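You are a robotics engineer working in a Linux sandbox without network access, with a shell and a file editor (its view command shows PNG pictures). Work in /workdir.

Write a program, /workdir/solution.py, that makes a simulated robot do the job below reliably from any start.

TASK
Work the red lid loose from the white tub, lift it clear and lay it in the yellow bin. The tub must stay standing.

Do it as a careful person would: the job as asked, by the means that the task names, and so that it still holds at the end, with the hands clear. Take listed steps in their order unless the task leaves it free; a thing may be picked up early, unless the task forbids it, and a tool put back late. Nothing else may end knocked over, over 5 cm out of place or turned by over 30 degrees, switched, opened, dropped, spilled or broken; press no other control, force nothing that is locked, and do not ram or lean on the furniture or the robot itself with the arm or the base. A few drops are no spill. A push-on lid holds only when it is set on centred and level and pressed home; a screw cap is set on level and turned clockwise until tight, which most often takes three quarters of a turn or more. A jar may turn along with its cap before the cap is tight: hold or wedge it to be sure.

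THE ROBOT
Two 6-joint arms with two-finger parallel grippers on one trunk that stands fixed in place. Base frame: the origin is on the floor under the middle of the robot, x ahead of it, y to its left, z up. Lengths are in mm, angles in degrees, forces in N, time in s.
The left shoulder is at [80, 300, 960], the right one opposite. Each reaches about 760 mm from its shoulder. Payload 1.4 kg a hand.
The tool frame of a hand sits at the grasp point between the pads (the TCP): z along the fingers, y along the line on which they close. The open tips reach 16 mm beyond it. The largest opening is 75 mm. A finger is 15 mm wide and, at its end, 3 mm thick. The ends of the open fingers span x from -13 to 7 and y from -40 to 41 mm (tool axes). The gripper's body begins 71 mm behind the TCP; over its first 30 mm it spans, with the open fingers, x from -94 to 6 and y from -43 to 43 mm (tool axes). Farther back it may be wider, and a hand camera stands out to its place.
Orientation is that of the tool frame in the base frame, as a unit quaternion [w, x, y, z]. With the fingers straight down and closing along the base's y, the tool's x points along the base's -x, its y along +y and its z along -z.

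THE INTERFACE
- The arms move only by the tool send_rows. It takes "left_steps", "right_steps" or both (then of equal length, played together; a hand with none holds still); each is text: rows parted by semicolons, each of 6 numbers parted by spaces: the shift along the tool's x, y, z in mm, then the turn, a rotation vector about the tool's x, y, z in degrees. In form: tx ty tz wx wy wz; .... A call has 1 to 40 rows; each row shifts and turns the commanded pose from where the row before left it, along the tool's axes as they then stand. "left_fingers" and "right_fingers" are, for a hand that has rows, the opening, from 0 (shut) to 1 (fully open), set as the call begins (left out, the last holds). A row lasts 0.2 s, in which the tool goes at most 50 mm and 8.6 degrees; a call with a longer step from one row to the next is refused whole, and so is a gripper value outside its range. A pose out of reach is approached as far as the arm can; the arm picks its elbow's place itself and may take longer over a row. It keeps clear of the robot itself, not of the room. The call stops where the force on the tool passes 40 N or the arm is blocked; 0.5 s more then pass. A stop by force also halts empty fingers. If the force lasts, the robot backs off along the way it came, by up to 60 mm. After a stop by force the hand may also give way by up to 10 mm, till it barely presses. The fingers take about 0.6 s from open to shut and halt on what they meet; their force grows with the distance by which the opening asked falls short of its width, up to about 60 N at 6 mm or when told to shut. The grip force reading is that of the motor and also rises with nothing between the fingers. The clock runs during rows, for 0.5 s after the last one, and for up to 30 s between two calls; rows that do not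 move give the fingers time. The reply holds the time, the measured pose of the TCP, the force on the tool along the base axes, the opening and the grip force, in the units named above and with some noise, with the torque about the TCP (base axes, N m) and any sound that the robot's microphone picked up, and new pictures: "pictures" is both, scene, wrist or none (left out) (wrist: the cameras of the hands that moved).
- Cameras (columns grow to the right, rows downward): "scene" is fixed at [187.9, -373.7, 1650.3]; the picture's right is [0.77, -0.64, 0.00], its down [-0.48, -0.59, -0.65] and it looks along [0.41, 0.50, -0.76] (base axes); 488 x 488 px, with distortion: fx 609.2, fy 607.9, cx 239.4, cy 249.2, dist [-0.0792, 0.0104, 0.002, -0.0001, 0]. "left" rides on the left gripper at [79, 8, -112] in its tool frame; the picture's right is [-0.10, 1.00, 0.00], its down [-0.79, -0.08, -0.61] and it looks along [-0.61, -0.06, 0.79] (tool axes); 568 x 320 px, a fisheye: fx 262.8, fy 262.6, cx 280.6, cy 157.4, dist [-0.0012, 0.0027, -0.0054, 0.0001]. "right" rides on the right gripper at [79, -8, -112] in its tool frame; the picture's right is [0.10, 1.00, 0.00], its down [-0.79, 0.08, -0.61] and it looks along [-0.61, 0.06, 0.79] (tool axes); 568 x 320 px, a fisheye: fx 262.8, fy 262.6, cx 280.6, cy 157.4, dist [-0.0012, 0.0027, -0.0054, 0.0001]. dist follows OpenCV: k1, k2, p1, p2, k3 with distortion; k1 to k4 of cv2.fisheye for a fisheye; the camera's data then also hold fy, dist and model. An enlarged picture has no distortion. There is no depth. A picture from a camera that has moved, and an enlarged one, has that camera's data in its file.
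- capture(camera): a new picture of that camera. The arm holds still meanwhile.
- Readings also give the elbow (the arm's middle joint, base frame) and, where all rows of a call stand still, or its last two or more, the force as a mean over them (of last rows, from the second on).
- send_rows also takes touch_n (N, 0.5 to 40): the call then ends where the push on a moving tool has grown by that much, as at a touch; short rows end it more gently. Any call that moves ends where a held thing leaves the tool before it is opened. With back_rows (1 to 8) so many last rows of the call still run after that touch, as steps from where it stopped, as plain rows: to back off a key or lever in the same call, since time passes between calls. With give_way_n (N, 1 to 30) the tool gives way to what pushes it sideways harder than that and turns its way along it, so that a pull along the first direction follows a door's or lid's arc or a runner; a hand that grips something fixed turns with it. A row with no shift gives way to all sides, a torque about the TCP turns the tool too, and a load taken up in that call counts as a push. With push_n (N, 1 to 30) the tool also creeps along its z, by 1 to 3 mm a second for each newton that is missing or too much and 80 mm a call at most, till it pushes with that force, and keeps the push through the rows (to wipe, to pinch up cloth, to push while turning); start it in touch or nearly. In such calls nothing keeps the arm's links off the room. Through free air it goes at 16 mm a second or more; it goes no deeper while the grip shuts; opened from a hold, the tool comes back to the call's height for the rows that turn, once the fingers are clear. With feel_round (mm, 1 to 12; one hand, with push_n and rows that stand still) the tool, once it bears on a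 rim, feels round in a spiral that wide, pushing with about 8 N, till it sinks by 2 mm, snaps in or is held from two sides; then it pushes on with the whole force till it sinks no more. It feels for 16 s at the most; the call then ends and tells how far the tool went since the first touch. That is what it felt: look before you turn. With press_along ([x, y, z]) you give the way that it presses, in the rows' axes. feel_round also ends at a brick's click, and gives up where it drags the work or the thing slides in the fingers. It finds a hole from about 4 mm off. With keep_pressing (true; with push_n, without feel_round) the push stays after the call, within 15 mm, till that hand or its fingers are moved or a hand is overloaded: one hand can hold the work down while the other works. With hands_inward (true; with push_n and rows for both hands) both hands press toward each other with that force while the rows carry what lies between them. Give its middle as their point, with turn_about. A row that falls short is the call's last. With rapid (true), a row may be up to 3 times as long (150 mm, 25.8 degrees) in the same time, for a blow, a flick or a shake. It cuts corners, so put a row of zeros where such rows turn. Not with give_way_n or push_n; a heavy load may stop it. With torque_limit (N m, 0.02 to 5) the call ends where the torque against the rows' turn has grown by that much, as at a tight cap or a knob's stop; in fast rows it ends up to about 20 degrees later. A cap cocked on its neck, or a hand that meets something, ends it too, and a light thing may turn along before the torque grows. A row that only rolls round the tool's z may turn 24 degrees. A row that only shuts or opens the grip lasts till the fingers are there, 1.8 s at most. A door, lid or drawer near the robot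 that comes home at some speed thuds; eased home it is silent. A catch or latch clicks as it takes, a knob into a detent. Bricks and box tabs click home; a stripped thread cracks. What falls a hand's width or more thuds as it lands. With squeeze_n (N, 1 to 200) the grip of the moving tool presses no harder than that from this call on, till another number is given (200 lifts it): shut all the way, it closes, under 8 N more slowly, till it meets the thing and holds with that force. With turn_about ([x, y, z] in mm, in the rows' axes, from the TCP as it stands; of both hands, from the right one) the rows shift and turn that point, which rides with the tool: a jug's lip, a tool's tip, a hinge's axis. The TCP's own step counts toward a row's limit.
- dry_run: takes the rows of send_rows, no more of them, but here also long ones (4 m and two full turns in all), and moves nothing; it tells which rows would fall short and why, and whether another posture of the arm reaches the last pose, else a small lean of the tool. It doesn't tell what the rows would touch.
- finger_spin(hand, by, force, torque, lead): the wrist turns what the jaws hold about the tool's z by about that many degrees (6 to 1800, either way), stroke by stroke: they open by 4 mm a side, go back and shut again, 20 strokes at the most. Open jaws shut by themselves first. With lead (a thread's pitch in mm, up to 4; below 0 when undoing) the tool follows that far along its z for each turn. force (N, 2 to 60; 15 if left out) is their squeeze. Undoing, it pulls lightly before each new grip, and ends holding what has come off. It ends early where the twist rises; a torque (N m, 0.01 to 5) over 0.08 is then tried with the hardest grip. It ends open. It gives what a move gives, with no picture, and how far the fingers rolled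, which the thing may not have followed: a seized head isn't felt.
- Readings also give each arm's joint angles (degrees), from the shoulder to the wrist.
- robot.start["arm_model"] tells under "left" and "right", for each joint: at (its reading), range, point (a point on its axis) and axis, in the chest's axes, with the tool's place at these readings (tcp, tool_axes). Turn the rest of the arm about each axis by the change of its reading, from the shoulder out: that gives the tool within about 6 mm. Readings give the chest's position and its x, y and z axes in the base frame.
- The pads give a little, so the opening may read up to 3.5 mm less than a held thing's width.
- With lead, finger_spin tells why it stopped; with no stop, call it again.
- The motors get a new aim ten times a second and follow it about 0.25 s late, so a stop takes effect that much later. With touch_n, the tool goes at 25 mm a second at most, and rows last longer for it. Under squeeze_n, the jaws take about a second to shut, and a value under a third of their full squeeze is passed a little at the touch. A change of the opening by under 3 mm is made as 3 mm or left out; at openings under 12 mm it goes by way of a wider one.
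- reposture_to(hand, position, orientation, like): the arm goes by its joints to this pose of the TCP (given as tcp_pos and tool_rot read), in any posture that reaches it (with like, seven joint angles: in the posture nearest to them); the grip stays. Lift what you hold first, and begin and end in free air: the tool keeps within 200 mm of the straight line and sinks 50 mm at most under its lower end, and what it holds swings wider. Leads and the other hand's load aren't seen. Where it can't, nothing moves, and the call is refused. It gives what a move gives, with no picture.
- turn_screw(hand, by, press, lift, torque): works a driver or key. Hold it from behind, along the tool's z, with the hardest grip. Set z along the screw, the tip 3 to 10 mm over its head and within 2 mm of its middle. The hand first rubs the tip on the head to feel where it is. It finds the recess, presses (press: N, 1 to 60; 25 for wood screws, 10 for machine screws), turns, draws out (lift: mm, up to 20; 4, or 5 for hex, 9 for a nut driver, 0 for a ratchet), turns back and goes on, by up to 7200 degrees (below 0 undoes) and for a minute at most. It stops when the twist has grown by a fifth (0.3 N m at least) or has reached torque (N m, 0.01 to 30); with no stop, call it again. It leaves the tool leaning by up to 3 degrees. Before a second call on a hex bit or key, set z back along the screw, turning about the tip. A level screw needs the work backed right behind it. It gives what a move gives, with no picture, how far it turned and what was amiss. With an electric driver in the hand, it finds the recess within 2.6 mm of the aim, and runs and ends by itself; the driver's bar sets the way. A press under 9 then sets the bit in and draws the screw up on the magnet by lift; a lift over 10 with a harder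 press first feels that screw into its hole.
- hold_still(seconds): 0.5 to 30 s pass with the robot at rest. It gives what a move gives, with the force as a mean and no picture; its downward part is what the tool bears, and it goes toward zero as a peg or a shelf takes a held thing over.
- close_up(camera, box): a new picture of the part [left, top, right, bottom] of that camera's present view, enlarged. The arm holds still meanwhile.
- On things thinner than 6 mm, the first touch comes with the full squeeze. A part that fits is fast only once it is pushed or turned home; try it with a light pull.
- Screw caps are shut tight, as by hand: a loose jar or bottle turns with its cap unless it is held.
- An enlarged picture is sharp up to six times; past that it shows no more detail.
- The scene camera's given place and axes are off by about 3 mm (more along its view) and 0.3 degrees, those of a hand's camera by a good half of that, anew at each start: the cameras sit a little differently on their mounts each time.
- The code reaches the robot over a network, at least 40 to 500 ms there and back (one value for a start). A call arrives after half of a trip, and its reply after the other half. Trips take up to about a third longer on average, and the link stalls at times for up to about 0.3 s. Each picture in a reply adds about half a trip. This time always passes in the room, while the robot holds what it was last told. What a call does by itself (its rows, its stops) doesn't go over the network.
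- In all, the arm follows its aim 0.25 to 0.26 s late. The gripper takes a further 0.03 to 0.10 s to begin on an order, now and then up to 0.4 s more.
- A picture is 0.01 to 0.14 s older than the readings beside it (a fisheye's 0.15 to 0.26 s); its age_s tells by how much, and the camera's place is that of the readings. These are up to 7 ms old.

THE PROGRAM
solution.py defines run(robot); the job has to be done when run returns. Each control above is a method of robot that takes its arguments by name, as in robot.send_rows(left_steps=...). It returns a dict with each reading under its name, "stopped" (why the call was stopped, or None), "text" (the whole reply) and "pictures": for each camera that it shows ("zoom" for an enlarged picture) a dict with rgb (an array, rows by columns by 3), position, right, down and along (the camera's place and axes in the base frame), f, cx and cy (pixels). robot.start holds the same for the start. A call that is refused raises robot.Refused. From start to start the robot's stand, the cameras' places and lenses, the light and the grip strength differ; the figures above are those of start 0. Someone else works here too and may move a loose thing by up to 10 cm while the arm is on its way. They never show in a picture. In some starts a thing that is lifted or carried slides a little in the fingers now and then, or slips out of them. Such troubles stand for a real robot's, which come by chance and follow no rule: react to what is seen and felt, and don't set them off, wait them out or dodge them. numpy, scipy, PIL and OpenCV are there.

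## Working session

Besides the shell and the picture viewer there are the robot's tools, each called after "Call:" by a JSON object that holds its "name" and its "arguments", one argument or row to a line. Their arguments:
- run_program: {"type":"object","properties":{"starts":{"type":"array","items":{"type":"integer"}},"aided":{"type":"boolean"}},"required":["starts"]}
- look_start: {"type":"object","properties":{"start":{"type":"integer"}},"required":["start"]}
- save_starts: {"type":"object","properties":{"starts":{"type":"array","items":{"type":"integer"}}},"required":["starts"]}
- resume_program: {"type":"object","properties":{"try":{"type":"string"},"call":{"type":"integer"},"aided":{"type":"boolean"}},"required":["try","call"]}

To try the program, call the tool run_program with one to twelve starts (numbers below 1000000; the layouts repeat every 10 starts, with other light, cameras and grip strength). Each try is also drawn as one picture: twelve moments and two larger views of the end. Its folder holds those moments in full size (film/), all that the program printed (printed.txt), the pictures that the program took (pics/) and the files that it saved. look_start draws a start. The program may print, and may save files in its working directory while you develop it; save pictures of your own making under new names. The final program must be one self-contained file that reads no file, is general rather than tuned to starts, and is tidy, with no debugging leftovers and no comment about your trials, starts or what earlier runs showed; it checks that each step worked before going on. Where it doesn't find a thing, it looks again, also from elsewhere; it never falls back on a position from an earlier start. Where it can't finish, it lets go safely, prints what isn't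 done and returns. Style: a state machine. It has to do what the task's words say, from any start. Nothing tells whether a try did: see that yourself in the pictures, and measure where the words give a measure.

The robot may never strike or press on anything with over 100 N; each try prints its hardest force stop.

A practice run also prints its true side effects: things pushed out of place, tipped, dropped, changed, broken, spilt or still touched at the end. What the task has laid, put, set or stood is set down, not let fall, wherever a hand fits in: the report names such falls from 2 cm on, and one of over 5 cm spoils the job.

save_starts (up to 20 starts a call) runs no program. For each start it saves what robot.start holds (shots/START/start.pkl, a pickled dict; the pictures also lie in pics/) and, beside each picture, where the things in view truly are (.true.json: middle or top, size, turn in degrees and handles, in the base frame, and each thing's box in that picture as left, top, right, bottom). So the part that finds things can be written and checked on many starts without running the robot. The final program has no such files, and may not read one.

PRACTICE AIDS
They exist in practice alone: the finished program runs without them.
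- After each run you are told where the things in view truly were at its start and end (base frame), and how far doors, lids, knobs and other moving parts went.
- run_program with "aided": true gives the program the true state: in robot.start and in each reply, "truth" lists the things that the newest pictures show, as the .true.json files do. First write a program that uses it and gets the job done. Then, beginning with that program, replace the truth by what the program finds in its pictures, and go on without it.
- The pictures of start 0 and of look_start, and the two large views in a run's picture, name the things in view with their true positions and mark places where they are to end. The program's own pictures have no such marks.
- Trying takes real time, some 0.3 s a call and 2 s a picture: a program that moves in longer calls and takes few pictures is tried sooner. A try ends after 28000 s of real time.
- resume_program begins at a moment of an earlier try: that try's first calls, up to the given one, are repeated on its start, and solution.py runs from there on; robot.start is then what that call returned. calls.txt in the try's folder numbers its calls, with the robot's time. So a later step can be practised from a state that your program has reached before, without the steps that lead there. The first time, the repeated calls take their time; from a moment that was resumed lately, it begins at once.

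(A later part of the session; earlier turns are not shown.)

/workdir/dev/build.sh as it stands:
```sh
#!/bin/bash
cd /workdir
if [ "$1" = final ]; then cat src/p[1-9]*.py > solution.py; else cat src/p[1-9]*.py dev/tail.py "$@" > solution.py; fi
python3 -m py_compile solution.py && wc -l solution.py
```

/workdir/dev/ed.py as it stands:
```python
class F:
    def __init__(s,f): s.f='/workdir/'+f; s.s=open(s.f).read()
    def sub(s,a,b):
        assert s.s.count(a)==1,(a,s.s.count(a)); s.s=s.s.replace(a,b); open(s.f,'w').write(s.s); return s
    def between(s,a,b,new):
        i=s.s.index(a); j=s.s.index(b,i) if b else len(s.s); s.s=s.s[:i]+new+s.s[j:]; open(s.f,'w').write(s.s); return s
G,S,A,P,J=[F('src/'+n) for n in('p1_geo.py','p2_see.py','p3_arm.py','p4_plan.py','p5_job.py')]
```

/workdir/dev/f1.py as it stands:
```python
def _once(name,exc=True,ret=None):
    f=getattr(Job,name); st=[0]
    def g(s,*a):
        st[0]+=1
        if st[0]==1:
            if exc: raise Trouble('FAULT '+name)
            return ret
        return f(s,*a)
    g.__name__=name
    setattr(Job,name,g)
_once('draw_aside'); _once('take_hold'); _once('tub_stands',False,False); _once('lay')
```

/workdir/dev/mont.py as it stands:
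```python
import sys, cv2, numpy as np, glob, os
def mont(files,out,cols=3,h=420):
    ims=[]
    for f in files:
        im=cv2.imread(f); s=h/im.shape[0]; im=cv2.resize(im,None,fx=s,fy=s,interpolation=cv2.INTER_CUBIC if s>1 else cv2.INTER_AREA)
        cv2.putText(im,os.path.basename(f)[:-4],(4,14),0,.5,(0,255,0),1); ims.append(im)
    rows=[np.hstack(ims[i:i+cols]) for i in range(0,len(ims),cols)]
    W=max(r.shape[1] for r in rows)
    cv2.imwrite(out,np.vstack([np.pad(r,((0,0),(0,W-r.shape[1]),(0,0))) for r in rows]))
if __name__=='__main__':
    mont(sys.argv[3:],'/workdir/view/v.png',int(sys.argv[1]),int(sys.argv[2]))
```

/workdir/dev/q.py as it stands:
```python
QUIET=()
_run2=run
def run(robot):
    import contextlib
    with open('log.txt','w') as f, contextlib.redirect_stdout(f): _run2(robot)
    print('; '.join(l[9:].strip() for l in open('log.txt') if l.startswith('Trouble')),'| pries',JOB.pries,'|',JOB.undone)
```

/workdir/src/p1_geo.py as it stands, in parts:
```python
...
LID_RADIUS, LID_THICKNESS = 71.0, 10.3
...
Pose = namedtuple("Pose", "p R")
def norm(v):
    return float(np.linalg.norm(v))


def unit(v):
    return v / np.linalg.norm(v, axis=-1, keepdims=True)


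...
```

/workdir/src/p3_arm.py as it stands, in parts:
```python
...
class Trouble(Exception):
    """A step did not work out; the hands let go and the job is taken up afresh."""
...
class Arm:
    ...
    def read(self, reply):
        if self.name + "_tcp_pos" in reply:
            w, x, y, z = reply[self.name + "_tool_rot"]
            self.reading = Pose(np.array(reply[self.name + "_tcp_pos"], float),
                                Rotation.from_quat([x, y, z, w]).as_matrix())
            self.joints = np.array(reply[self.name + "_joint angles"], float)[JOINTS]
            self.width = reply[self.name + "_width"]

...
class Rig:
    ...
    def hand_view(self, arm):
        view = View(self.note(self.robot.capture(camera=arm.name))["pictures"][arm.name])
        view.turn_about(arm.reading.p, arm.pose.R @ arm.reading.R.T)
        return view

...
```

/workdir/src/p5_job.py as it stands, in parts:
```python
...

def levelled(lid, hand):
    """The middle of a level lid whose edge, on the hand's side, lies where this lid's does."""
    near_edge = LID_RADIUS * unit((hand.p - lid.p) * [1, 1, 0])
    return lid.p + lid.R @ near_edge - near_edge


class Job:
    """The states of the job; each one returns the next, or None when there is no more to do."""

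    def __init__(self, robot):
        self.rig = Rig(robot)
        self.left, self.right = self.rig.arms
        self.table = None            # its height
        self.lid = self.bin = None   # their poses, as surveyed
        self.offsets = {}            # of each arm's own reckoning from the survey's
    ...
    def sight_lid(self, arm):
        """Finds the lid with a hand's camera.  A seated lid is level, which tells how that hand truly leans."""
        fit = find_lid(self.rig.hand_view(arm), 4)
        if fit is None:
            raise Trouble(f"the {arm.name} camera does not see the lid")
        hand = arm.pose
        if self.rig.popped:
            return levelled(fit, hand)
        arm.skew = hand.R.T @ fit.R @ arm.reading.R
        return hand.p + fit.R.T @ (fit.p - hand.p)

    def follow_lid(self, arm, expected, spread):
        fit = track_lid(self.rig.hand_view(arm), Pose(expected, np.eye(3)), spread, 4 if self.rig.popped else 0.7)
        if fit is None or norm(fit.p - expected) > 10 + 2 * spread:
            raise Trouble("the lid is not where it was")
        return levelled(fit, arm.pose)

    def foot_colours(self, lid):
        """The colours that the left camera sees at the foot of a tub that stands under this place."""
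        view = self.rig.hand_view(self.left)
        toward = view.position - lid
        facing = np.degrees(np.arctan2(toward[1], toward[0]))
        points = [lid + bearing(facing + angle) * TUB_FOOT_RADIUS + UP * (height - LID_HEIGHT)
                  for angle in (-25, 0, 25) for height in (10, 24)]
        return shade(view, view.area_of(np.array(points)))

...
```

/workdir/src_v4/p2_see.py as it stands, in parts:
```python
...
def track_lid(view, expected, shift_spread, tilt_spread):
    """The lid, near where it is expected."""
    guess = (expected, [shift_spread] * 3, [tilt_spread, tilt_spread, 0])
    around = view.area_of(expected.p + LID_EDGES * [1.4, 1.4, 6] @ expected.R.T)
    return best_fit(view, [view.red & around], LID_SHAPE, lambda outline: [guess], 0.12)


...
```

```bash
cd /workdir && n=$(grep -n "FAULT take_hold" runs/046_start28/log.txt | head -1 | cut -d: -f1); sed -n "$n,+95p" runs/046_start28/log.txt | grep -v capture | sed 's/ e\[[^]]*\]//; s/  */ /g; s/\[ /[/g' | cut -c1-150
```

```text
Trouble: FAULT take_hold
[104] 140s clear_hands<recover l p[531.2 205.5 949.3] a[-69.8 4. -89.5] F[0.5 0. 0.7] w0.0 g42
[104] 140s clear_hands<recover r p[551.8 8.6 907.6] a[49.9 0.1 -89.9] F[1.7 0.8 -0.2] w50.1 g0
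[105] 142s move<clear_hands l p[505.3 227.7 996.4] a[-49.7 28.2 -82. ] F[1.6 0.1 -2. ] w0.0 g42
[106] 143s move<clear_hands r p[538. -4.7 900.7] a[49.8 1.2 -89.4] F[2.4 1.8 -3.5] w50.1 g0
[107] 144s move<clear_hands r p[535.8 -11.1 938.9] a[50. 4.1 -89.6] F[1.1 0.3 -3.2] w50.1 g0
[108] 146s move<clear_hands r p[501.8 -28.4 992.3] a[35. 28.8 -81.2] F[-0.6 0.1 -4. ] w50.1 g0
[109] 150s move<park l p[330.9 180.4 1038. ] a[-30.6 60.6 -1.3] F[0.6 1.1 -2.1] w0.0 g42
[109] 150s move<park r p[329.3 -179.7 1036.6] a[30. 60.6 -0.4] F[0.6 0. -1.8] w50.1 g0
 find_lid None
[111] 154s move<park l p[398.6 299.8 972.6] a[0. 89.4 0.6] F[-8.3 -0.8 -3.8] w0.0 g43
[111] 154s move<park r p[397. -298.6 970.9] a[0. 89.8 -0.4] F[-5.4 0.4 -1.8] w50.1 g0
 find_lid [576.7 84.5 912.1] t7 rot[5.7 -3.6 0. ] cost 3.5 mis 0.15 seen 0.99
 find_bin None
[113] 157s move<park l p[400.6 380.1 1035.1] a[-30.4 60.9 -0.7] F[-1.5 -0.2 -2.5] w0.0 g42
[113] 157s move<park r p[398.7 -379.7 1035.3] a[31.2 60.9 1.8] F[-2.3 2.2 -2.9] w50.1 g0
 find_lid [576.6 84.2 912.3] t7 rot[5.7 -3.6 0. ] cost 3.5 mis 0.16 seen 0.99
 find_bin [635. -170.6 807.2] t0 rot[0. 0. -0.] cost 8.3 mis 0.02 seen 0.82
 PLAN [50. 0. -90. 70. 0.] [-70. 0. -102. -108. 15.5] skew [2. -0.5 6.8] [0.5 -0.3 4.4] off []
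[115] 162s move<stage l p[486.9 214.4 1009.7] a[-48.2 28.1 -80.3] F[-3. -0.7 1.5] w0.0 g42
[115] 162s move<stage r p[482. -43.3 1004.3] a[35. 28.2 -80.5] F[-0.5 -1.2 0.9] w32.1 g0
[116] 164s move<stage l p[516.7 192.8 957.7] a[-69.4 4. -89.8] F[0.8 0. 0.4] w0.0 g42
[116] 164s move<stage r p[512.1 -22.5 956.8] a[49.9 4.2 -89.7] F[-1.3 0.2 1.4] w32.1 g0
 find_lid [571.5 82.9 906.4] t8 rot[5.9 -5.7 0. ] cost 7.9 mis 0.33 seen 0.99
 find_lid [581.4 80.6 903. ] t7 rot[5.7 -4.8 0. ] cost 7.3 mis 0.20 seen 0.96
 PLAN [50. 0. -90. 75. 0.] [-65. 0. -102. -103. 15.5] skew [2. -0.5 6.8] [0.5 -0.3 4.4] off [array([-5.2, -1.5, -2.6]), array([5.2, -3.2, -18.4])]
[120] 167s move<stage l p[503. 187.3 949.8] a[-64.8 4.1 -90.6] F[4.3 0.9 -2.3] w0.0 g42
[120] 167s move<stage r p[515.9 -25.8 936.2] a[49.8 4.5 -89.6] F[-3.4 -1.1 1.9] w32.1 g0
 find_lid [581.9 82.1 902.3] t8 rot[5.6 -5. 0. ] cost 5.6 mis 0.23 seen 0.98
[122] 169s creep<take_rim r p[534.8 -18.5 916.2] a[50.1 2.1 -89.7] F[-1.6 -2. 0.2] w32.1 g0
[123] 171s creep<take_rim r p[554.2 -12.7 894.1] a[50. 0.2 -90. ] F[-4.3 -2.6 4.9] w32.1 g0
 track_lid [580.2 81.3 902.3] t8 rot[5.8 -5.2 0. ] cost 8.1 mis 0.25 seen 0.99
[125] 173s creep<take_rim r p[555.1 -9.2 890.4] a[50. 0.3 -89.7] F[-1.8 -1.5 3.5] w32.1 g0
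[126] 175s creep<take_rim r p[554.7 -2.6 894.4] a[49.7 0.4 -89.8] F[0.2 -1. -3.1] w32.1 g0
[127] 176s creep<take_rim r p[556.6 1.7 899.7] a[50.2 -0.7 -90.1] F[-2.9 -1.5 3.4] w32.1 g0
[128] 178s creep<take_rim r p[555.1 1.1 890.2] a[50.2 0.4 -90.1] F[0.8 -1. 2.5] w32.1 g0
[129] 180s creep<take_rim r p[555. 0.7 893.7] a[49.7 0.2 -90.1] F[2.8 0.7 -3.1] w32.1 g0
 track_lid [578.6 82.8 903.6] t8 rot[5.9 -5.1 0. ] cost 10.0 mis 0.28 seen 1.00
[131] 182s creep<touch_wall r p[554.7 5.1 894.8] a[49.8 -0.1 -89.7] F[-2. -2. 3.] w32.1 g0
 track_lid [578.7 83.9 903.3] t8 rot[5.8 -5.1 0. ] cost 9.0 mis 0.27 seen 0.99
[133] 184s creep<touch_wall r p[555.6 10.7 897.4] a[49.9 -0.3 -89.9] F[-2. -2.4 3.3] w32.1 g0
[134] 185s creep<touch_wall r p[556.2 8.8 893.1] a[49.9 0.1 -89.9] F[-2.8 -1.9 3.3] w32.1 g0
 track_lid [574.5 72.9 908.6] t11 rot[10.2 -4.6 0. ] cost 42.9 mis 0.55 seen 0.86
Trouble: the lid is not where it was
[136] 187s clear_hands<recover l p[502.3 187.1 949.3] a[-64.9 4.2 -90.6] F[0.2 0.2 -0.4] w0.0 g42
[136] 187s clear_hands<recover r p[555.9 9. 893. ] a[49.9 0.2 -89.9] F[1.4 0.4 -0.4] w32.1 g0
[137] 189s move<clear_hands l p[485.2 212.9 999. ] a[-49.2 28.4 -82.1] F[0. 0.8 -4.8] w0.0 g42
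[138] 191s move<clear_hands r p[550.4 -12.3 885.1] a[49.8 1.1 -89.6] F[2.3 3.2 -1.9] w32.1 g0
[139] 192s move<clear_hands r p[519.7 -24.2 934.1] a[50. 3.9 -89.6] F[3.2 0.8 -3.7] w32.1 g0
[140] 195s move<clear_hands r p[482.9 -43.7 996.7] a[35.1 28.6 -81.3] F[-0.1 -0.8 -2.7] w32.1 g0
[141] 198s move<park l p[331.4 180.4 1038.2] a[-30.8 60.4 -1.2] F[-0.7 0.4 -1.8] w0.0 g42
[141] 198s move<park r p[329.7 -178.8 1035.8] a[30.1 60.7 -0.3] F[-2.8 1.1 -4.4] w32.1 g0
 find_lid None
[143] 202s move<park l p[399.1 299.9 972.4] a[0. 89.5 0.2] F[-0.4 -1. -0.9] w0.0 g42
[143] 202s move<park r p[396.7 -298. 970.9] a[0. 89.8 -0.4] F[-4.6 0.2 -1.3] w32.1 g0
 find_lid [576.6 84.3 912.2] t7 rot[5.7 -3.7 0. ] cost 3.5 mis 0.16 seen 0.99
 find_bin None
[145] 205s move<park l p[400.7 379.2 1035.9] a[-30.9 60.6 -1.4] F[-1. -2.2 -2.3] w0.0 g42
[145] 205s move<park r p[397.8 -379.6 1038.3] a[30.4 60.8 0.9] F[3.1 -0.7 0.9] w32.1 g0
 find_lid [576.7 84.4 912.1] t7 rot[5.6 -3.7 0. ] cost 3.5 mis 0.16 seen 0.99
 find_bin [634.7 -170.9 807.3] t0 rot[0. 0. -0.1] cost 9.7 mis 0.03 seen 0.81
 PLAN [50. 0. -90. 75. 0.] [-65. 0. -102. -103. 15.5] skew [2. -0.5 6.8] [0.5 -0.3 4.4] off []
[147] 210s move<stage l p[477.6 208.9 1008.4] a[-44.5 28. -80.1] F[-3.9 0.1 -0.6] w0.0 g42
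[147] 210s move<stage r p[480.2 -45.7 1002.8] a[35.2 28.9 -80.4] F[-3.2 -3.4 -1.6] w32.1 g0
[148] 212s move<stage l p[506.6 186.7 956.8] a[-64.5 4.4 -89.7] F[-3.4 0.3 2. ] w0.0 g42
[148] 212s move<stage r p[511.2 -22.3 956.7] a[49.6 4.1 -89.4] F[-2.1 -1.2 2. ] w32.1 g0
 find_lid [573. 84. 907.] t8 rot[5.9 -5.8 0. ] cost 5.7 mis 0.22 seen 0.99
 find_lid [580.8 79.4 903.2] t7 rot[5.5 -4.6 0. ] cost 8.1 mis 0.25 seen 0.96
 PLAN [50. 0. -90. 75. 0.] [-65. 0. -102. -103. 15.5] skew [2. -0.5 6.8] [0.5 -0.3 4.4] off [array([-3.8, -0.5, -2.8]), array([4.4, -4.5, -17.7])]
[152] 215s move<stage l p[506.1 186.4 957.9] a[-64.6 4. -89.3] F[0.3 0.4 2.4] w0.0 g42
[152] 215s move<stage r p[514.8 -27. 936.6] a[49.5 4.5 -89.4] F[-3. 0.2 2.6] w32.1 g0
 find_lid [581.5 81.7 902.3] t7 rot[5.6 -4.9 0. ] cost 5.6 mis 0.24 seen 0.98
[154] 217s creep<take_rim r p[533.1 -19.2 916.8] a[50.1 1.8 -89.7] F[-3.4 -1.2 4.4] w32.1 g0
[155] 218s creep<take_rim r p[554.5 -13.1 896.2] a[50. -0.2 -90. ] F[-3.9 -1.9 4.7] w32.1 g0
[156] 220s creep<take_rim r p[550.9 -13.8 890.7] a[50.1 0.1 -90. ] F[1.3 0.5 0.9] w32.1 g0
[157] 222s creep<take_rim r p[552.2 -13.1 894. ] a[50. 0.1 -89.9] F[-2. -0.3 -3.3] w32.1 g0
 track_lid [580. 82.5 903.1] t8 rot[5.7 -5.4 0. ] cost 7.7 mis 0.20 seen 0.99
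```

```bash
cd /workdir && ls runs/046_start28/pics | grep png | sed -n '20,45p' | tr '\n' ' '; python3 dev/mont.py 3 400 runs/046_start28/pics/110_scene.png runs/046_start28/pics/112_scene.png runs/046_start28/pics/114_scene.png runs/046_start28/pics/132_right.png runs/046_start28/pics/135_right.png 2>&1 | tail -1
```

```text
045_left.png 071_scene.png 073_scene.png 075_scene.png 079_scene.png 080_left.png 081_right.png 083_right.png 087_right.png 094_right.png 096_right.png 100_right.png 102_right.png 104_right.png 107_right.png 108_left.png 109_left.png 110_right.png 113_right.png 130_scene.png 132_scene.png 134_scene.png 137_scene.png 138_left.png 139_right.png 141_right.png AttributeError: 'NoneType' object has no attribute 'shape'
```

```bash
cd /workdir && ls runs/046_start28/pics | grep png | tr '\n' ' '; grep -n capture runs/046_start28/log.txt | sed -n 1,45p | cut -c1-70
```

```text
000_left.png 000_right.png 000_scene.png 002_scene.png 004_scene.png 006_scene.png 010_scene.png 011_left.png 012_right.png 014_right.png 018_right.png 021_right.png 024_right.png 026_right.png 028_right.png 031_right.png 035_left.png 037_left.png 040_left.png 045_left.png 071_scene.png 073_scene.png 075_scene.png 079_scene.png 080_left.png 081_right.png 083_right.png 087_right.png 094_right.png 096_right.png 100_right.png 102_right.png 104_right.png 107_right.png 108_left.png 109_left.png 110_right.png 113_right.png 130_scene.png 132_scene.png 134_scene.png 137_scene.png 138_left.png 139_right.png 141_right.png 144_right.png 151_right.png 153_right.png 157_right.png 165_scene.png 167_scene.png 169_scene.png 172_scene.png 173_left.png 174_right.png 176_right.png 181_right.png 186_right.png 188_right.png 190_right.png 192_right.png 194_right.png 202_scene.png 204_scene.png 206_scene.png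 209_scene.png 210_left.png 211_right.png 213_right.png 217_right.png 222_right.png 225_right.png 229_right.png 231_right.png 234_right.png 242_scene.png 244_scene.png 246_scene.png 249_scene.png 250_left.png 251_right.png 253_right.png 257_right.png 265_right.png 270_right.png 274_right.png 282_scene.png 284_scene.png 286_scene.png 289_scene.png 290_left.png 291_right.png 293_right.png 297_right.png 301_right.png 303_right.png 305_right.png 307_right.png 310_right.png 317_scene.png 319_scene.png 321_scene.png 324_scene.png 325_left.png 326_right.png 328_right.png 332_right.png 337_right.png 339_right.png 342_right.png 348_right.png 350_right.png 353_right.png 360_scene.png 362_scene.png 364_scene.png 367_scene.png 368_left.png 369_right.png 371_right.png 375_right.png 379_right.png 381_right.png 383_right.png 385_right.png 393_scene.png 395_scene.png 397_scene.png 400_scene.png 401_left.png 402_right.png 404_right.png 408_right.png 412_right.png 414_right.png 416_right.png 420_right.png 4:[2] capture {'camera': 'scene'} scene_view<survey
8:[4] capture {'camera': 'scene'} scene_view<survey
13:[6] capture {'camera': 'scene'} scene_view<survey
21:[9] capture {'camera': 'scene'} scene_view<stage
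22:[10] capture {'camera': 'left'} hand_view<sight_lid
24:[11] capture {'camera': 'right'} hand_view<sight_lid
29:[13] capture {'camera': 'right'} hand_view<sight_lid
33:[16] capture {'camera': 'right'} hand_view<follow_lid
37:[19] capture {'camera': 'right'} hand_view<follow_lid
40:[21] capture {'camera': 'right'} hand_view<follow_lid
44:[23] capture {'camera': 'right'} hand_view<follow_lid
48:[25] capture {'camera': 'right'} hand_view<follow_lid
52:[27] capture {'camera': 'right'} hand_view<take_rim
60:[31] capture {'camera': 'left'} hand_view<sight_lid
62:[32] capture {'camera': 'left'} hand_view<foot_colours
65:[35] capture {'camera': 'left'} hand_view<follow_lid
71:[39] capture {'camera': 'left'} hand_view<follow_lid
107:[59] capture {'camera': 'scene'} scene_view<survey
111:[61] capture {'camera': 'scene'} scene_view<survey
116:[63] capture {'camera': 'scene'} scene_view<survey
124:[66] capture {'camera': 'scene'} scene_view<stage
125:[67] capture {'camera': 'left'} hand_view<sight_lid
127:[68] capture {'camera': 'right'} hand_view<sight_lid
132:[70] capture {'camera': 'right'} hand_view<sight_lid
136:[73] capture {'camera': 'right'} hand_view<follow_lid
143:[79] capture {'camera': 'right'} hand_view<follow_lid
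146:[81] capture {'camera': 'right'} hand_view<follow_lid
151:[84] capture {'camera': 'right'} hand_view<follow_lid
155:[86] capture {'camera': 'right'} hand_view<follow_lid
159:[88] capture {'camera': 'right'} hand_view<follow_lid
163:[90] capture {'camera': 'right'} hand_view<take_rim
165:[91] capture {'camera': 'left'} hand_view<sight_lid
167:[92] capture {'camera': 'left'} hand_view<foot_colours
168:[93] capture {'camera': 'right'} hand_view<draw_aside
174:[96] capture {'camera': 'right'} hand_view<draw_aside
199:[110] capture {'camera': 'scene'} scene_view<survey
203:[112] capture {'camera': 'scene'} scene_view<survey
208:[114] capture {'camera': 'scene'} scene_view<survey
216:[117] capture {'camera': 'scene'} scene_view<stage
217:[118] capture {'camera': 'left'} hand_view<sight_lid
219:[119] capture {'camera': 'right'} hand_view<sight_lid
224:[121] capture {'camera': 'right'} hand_view<sight_lid
228:[124] capture {'camera': 'right'} hand_view<follow_lid
235:[130] capture {'camera': 'right'} hand_view<follow_lid
238:[132] capture {'camera': 'right'} hand_view<follow_lid
```

```bash
cd /workdir && P=runs/046_start28/pics; python3 dev/mont.py 3 400 $P/130_scene.png $P/132_scene.png $P/134_scene.png $P/153_right.png $P/157_right.png 2>&1 | tail -1
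```

```text
(no output)
```

View /workdir/view/v.png

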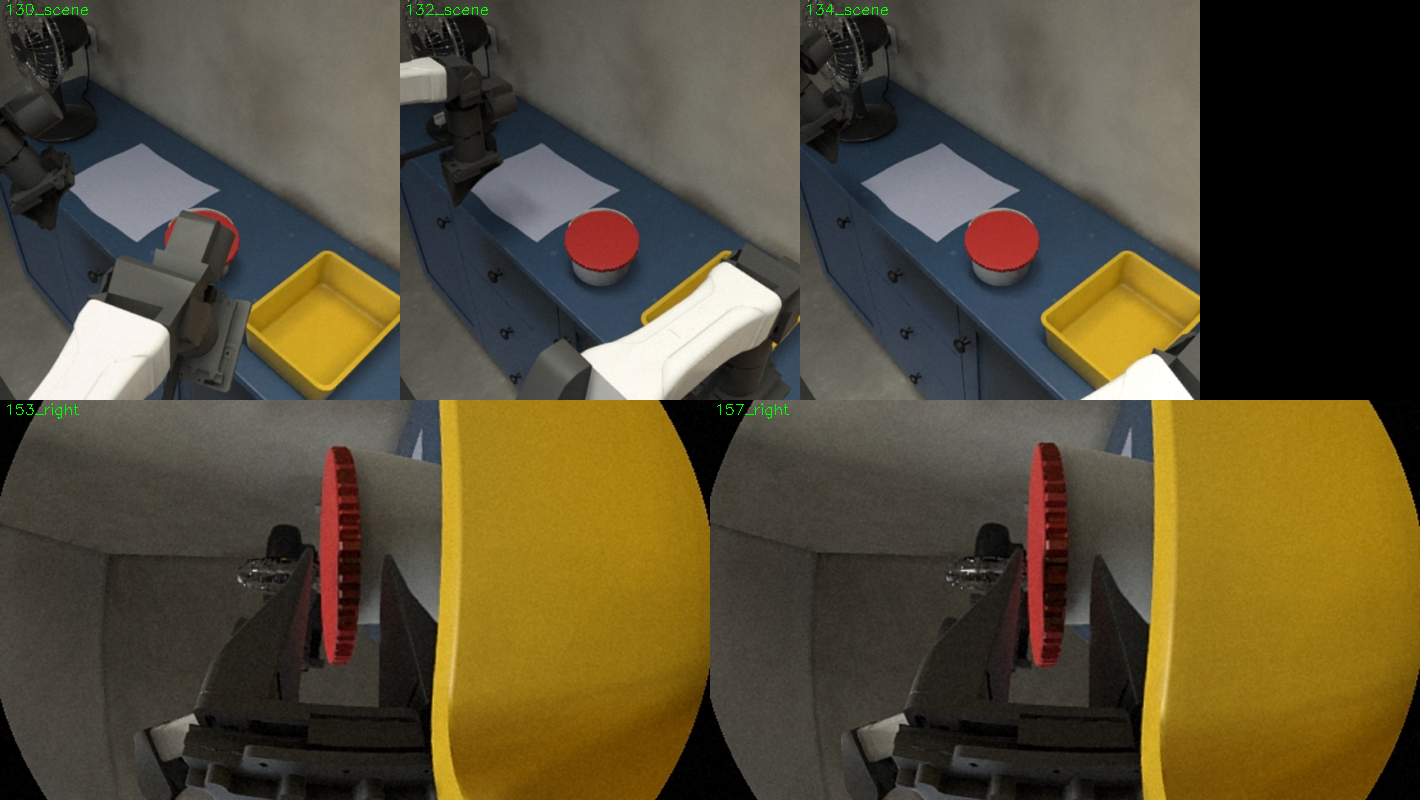

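```bash
cd /workdir && cat > /tmp/e3.py <<'EOF'
exec(open('/workdir/dev/ed.py').read())
J.between('def levelled(','class Job:','''def levelled(lid, hand, reach):
    """The middle of a level lid that passes through this one, this far from its middle on the hand's side."""
    toward = reach * unit((hand.p - lid.p) * [1, 1, 0])
    return lid.p + lid.R @ toward - toward


''')
J.sub("            return levelled(fit, hand)\n","            return levelled(fit, hand, LID_RADIUS / 2)\n")
J.between("    def follow_lid(","    def foot_colours",'''    def follow_lid(self, arm, expected, spread):
        axes, tilt_spread, reach = (self.lid.R, 3, LID_RADIUS / 2) if self.rig.popped else (np.eye(3), 0.7, LID_RADIUS)
        fit = track_lid(self.rig.hand_view(arm), Pose(expected, axes), spread, tilt_spread)
        if fit is None or norm(fit.p - expected) > 10 + 2 * spread:
            raise Trouble("the lid is not where it was")
        return levelled(fit, arm.pose, reach)

''')
EOF
python3 /tmp/e3.py; dev/build.sh dev/q.py dev/f1.py
```

```text
1106 solution.py
```

Call:
{"name": "run_program", "arguments": {
  "starts": [28,30,31],
  "aided": true
}}

```text
start 28: the program ran to its end; ended at 315 s after 227 calls; force stops 0; side effects: none; picture: runs/047_start28/film.png
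truly, at the start (base frame, mm): stock tub middle [600.0, 100.0, 850.0], turned 90.0 degrees; dispatch bin middle [640.0, -170.0, 840.0], turned 90.0 degrees; stock tub lid middle [600.0, 100.0, 898.0], turned 90.0 degrees; cut lining piece middle [659.0, 411.0, 800.0], its own corners [[805.0, 264.0, 800.0], [786.0, 564.0, 800.0], [523.0, 554.0, 800.0], [541.0, 254.0, 800.0]], 100% lying open; top thread cupboard drawer middle [621.0, 350.0, 630.0], slid to 0.0 (shut 0.0, open 308.0); impulse sealer cord middle [698.0, -552.0, 895.0]
truly, at the end (base frame, mm): stock tub middle [601.0, 106.0, 850.0], turned 89.0 degrees; dispatch bin middle [639.0, -170.0, 840.0], turned 90.0 degrees; stock tub lid middle [662.0, -171.0, 809.0], turned 39.0 degrees; cut lining piece middle [659.0, 411.0, 800.0], its own corners [[805.0, 264.0, 800.0], [786.0, 564.0, 800.0], [523.0, 554.0, 800.0], [541.0, 254.0, 800.0]], 100% lying open; impulse sealer cord middle [698.0, -552.0, 895.0]; top thread cupboard drawer middle [621.0, 350.0, 630.0], slid to 0.0 (shut 0.0, open 308.0); impulse sealer plug middle [888.0, -520.0, 1020.0], turned -90.0 degrees
truly, parts that move: top thread cupboard drawer slides from 0 (shut) to 308 (open) mm: 0 at the start, 0 to 0 on the way, 0 at the end; sealer arm turns from 0 (shut) to 24 (open) degrees: -0 at the start, -0 to -0 on the way, -0 at the end; right thread cupboard door turns from 0 (shut) to 108 (open) degrees: 0 at the start, 0 to 0 on the way, 0 at the end
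FAULT draw_aside; FAULT take_hold; the tub is not seen to stay behind; FAULT lay | pries 1 | None

start 30: the program ran to its end; ended at 243 s after 236 calls; force stops 0; side effects: none; picture: runs/047_start30/film.png
truly, at the start (base frame, mm): stock tub middle [600.0, 100.0, 850.0], turned 90.0 degrees; dispatch bin middle [640.0, -170.0, 840.0], turned 90.0 degrees; stock tub lid middle [600.0, 100.0, 898.0], turned 90.0 degrees; cut lining piece middle [659.0, 411.0, 800.0], its own corners [[805.0, 264.0, 800.0], [786.0, 564.0, 800.0], [523.0, 554.0, 800.0], [541.0, 254.0, 800.0]], 100% lying open; top thread cupboard drawer middle [621.0, 350.0, 630.0], slid to 0.0 (shut 0.0, open 308.0); impulse sealer cord middle [698.0, -552.0, 895.0]
truly, at the end (base frame, mm): stock tub middle [604.0, 114.0, 850.0], turned 91.0 degrees; dispatch bin middle [639.0, -170.0, 840.0], turned 90.0 degrees; stock tub lid middle [665.0, -173.0, 809.0], turned 42.0 degrees; cut lining piece middle [659.0, 411.0, 800.0], its own corners [[805.0, 264.0, 800.0], [786.0, 564.0, 800.0], [523.0, 554.0, 800.0], [541.0, 254.0, 800.0]], 100% lying open; impulse sealer cord middle [698.0, -552.0, 895.0]; top thread cupboard drawer middle [621.0, 350.0, 630.0], slid to 0.0 (shut 0.0, open 308.0); impulse sealer plug middle [888.0, -520.0, 1020.0], turned -90.0 degrees
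truly, parts that move: top thread cupboard drawer slides from 0 (shut) to 308 (open) mm: 0 at the start, 0 to 0 on the way, 0 at the end; right thread cupboard door turns from 0 (shut) to 108 (open) degrees: 0 at the start, 0 to 0 on the way, 0 at the end
FAULT draw_aside; FAULT take_hold; the tub is not seen to stay behind; the lid is not where it was; FAULT lay | pries 1 | None

start 31: the program ran to its end; ended at 228 s after 209 calls; force stops 0; side effects: none; picture: runs/047_start31/film.png
truly, at the start (base frame, mm): stock tub middle [650.0, 150.0, 850.0], turned 90.0 degrees; stock tub lid middle [650.0, 150.0, 898.0], turned 90.0 degrees; dispatch bin middle [690.0, -120.0, 840.0], turned 90.0 degrees; cut lining piece middle [709.0, 461.0, 800.0], its own corners [[855.0, 314.0, 800.0], [836.0, 614.0, 800.0], [573.0, 604.0, 800.0], [591.0, 304.0, 800.0]], 100% lying open; top thread cupboard drawer middle [671.0, 400.0, 630.0], slid to 0.0 (shut 0.0, open 308.0); impulse sealer cord middle [748.0, -502.0, 895.0]; impulse sealer middle [480.0, -730.0, 925.0], turned 90.0 degrees
truly, at the end (base frame, mm): stock tub middle [651.0, 163.0, 850.0], turned 90.0 degrees; dispatch bin middle [686.0, -120.0, 840.0], turned 90.0 degrees; stock tub lid middle [711.0, -123.0, 809.0], turned 40.0 degrees; cut lining piece middle [709.0, 461.0, 800.0], its own corners [[855.0, 314.0, 800.0], [836.0, 614.0, 800.0], [573.0, 604.0, 800.0], [591.0, 304.0, 800.0]], 100% lying open; impulse sealer cord middle [748.0, -502.0, 895.0]; top thread cupboard drawer middle [671.0, 400.0, 630.0], slid to 0.0 (shut 0.0, open 308.0); impulse sealer plug middle [938.0, -470.0, 1020.0], turned -90.0 degrees
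truly, parts that move: top thread cupboard drawer slides from 0 (shut) to 308 (open) mm: 0 at the start, 0 to 0 on the way, 0 at the end; right thread cupboard door turns from 0 (shut) to 108 (open) degrees: 0 at the start, 0 to 0 on the way, 0 at the end
FAULT draw_aside; FAULT take_hold; the tub is not seen to stay behind; FAULT lay | pries 1 | None
```

```bash
cd /workdir && cp -r src src_v5 && dev/build.sh dev/q.py
```

```text
1095 solution.py
```

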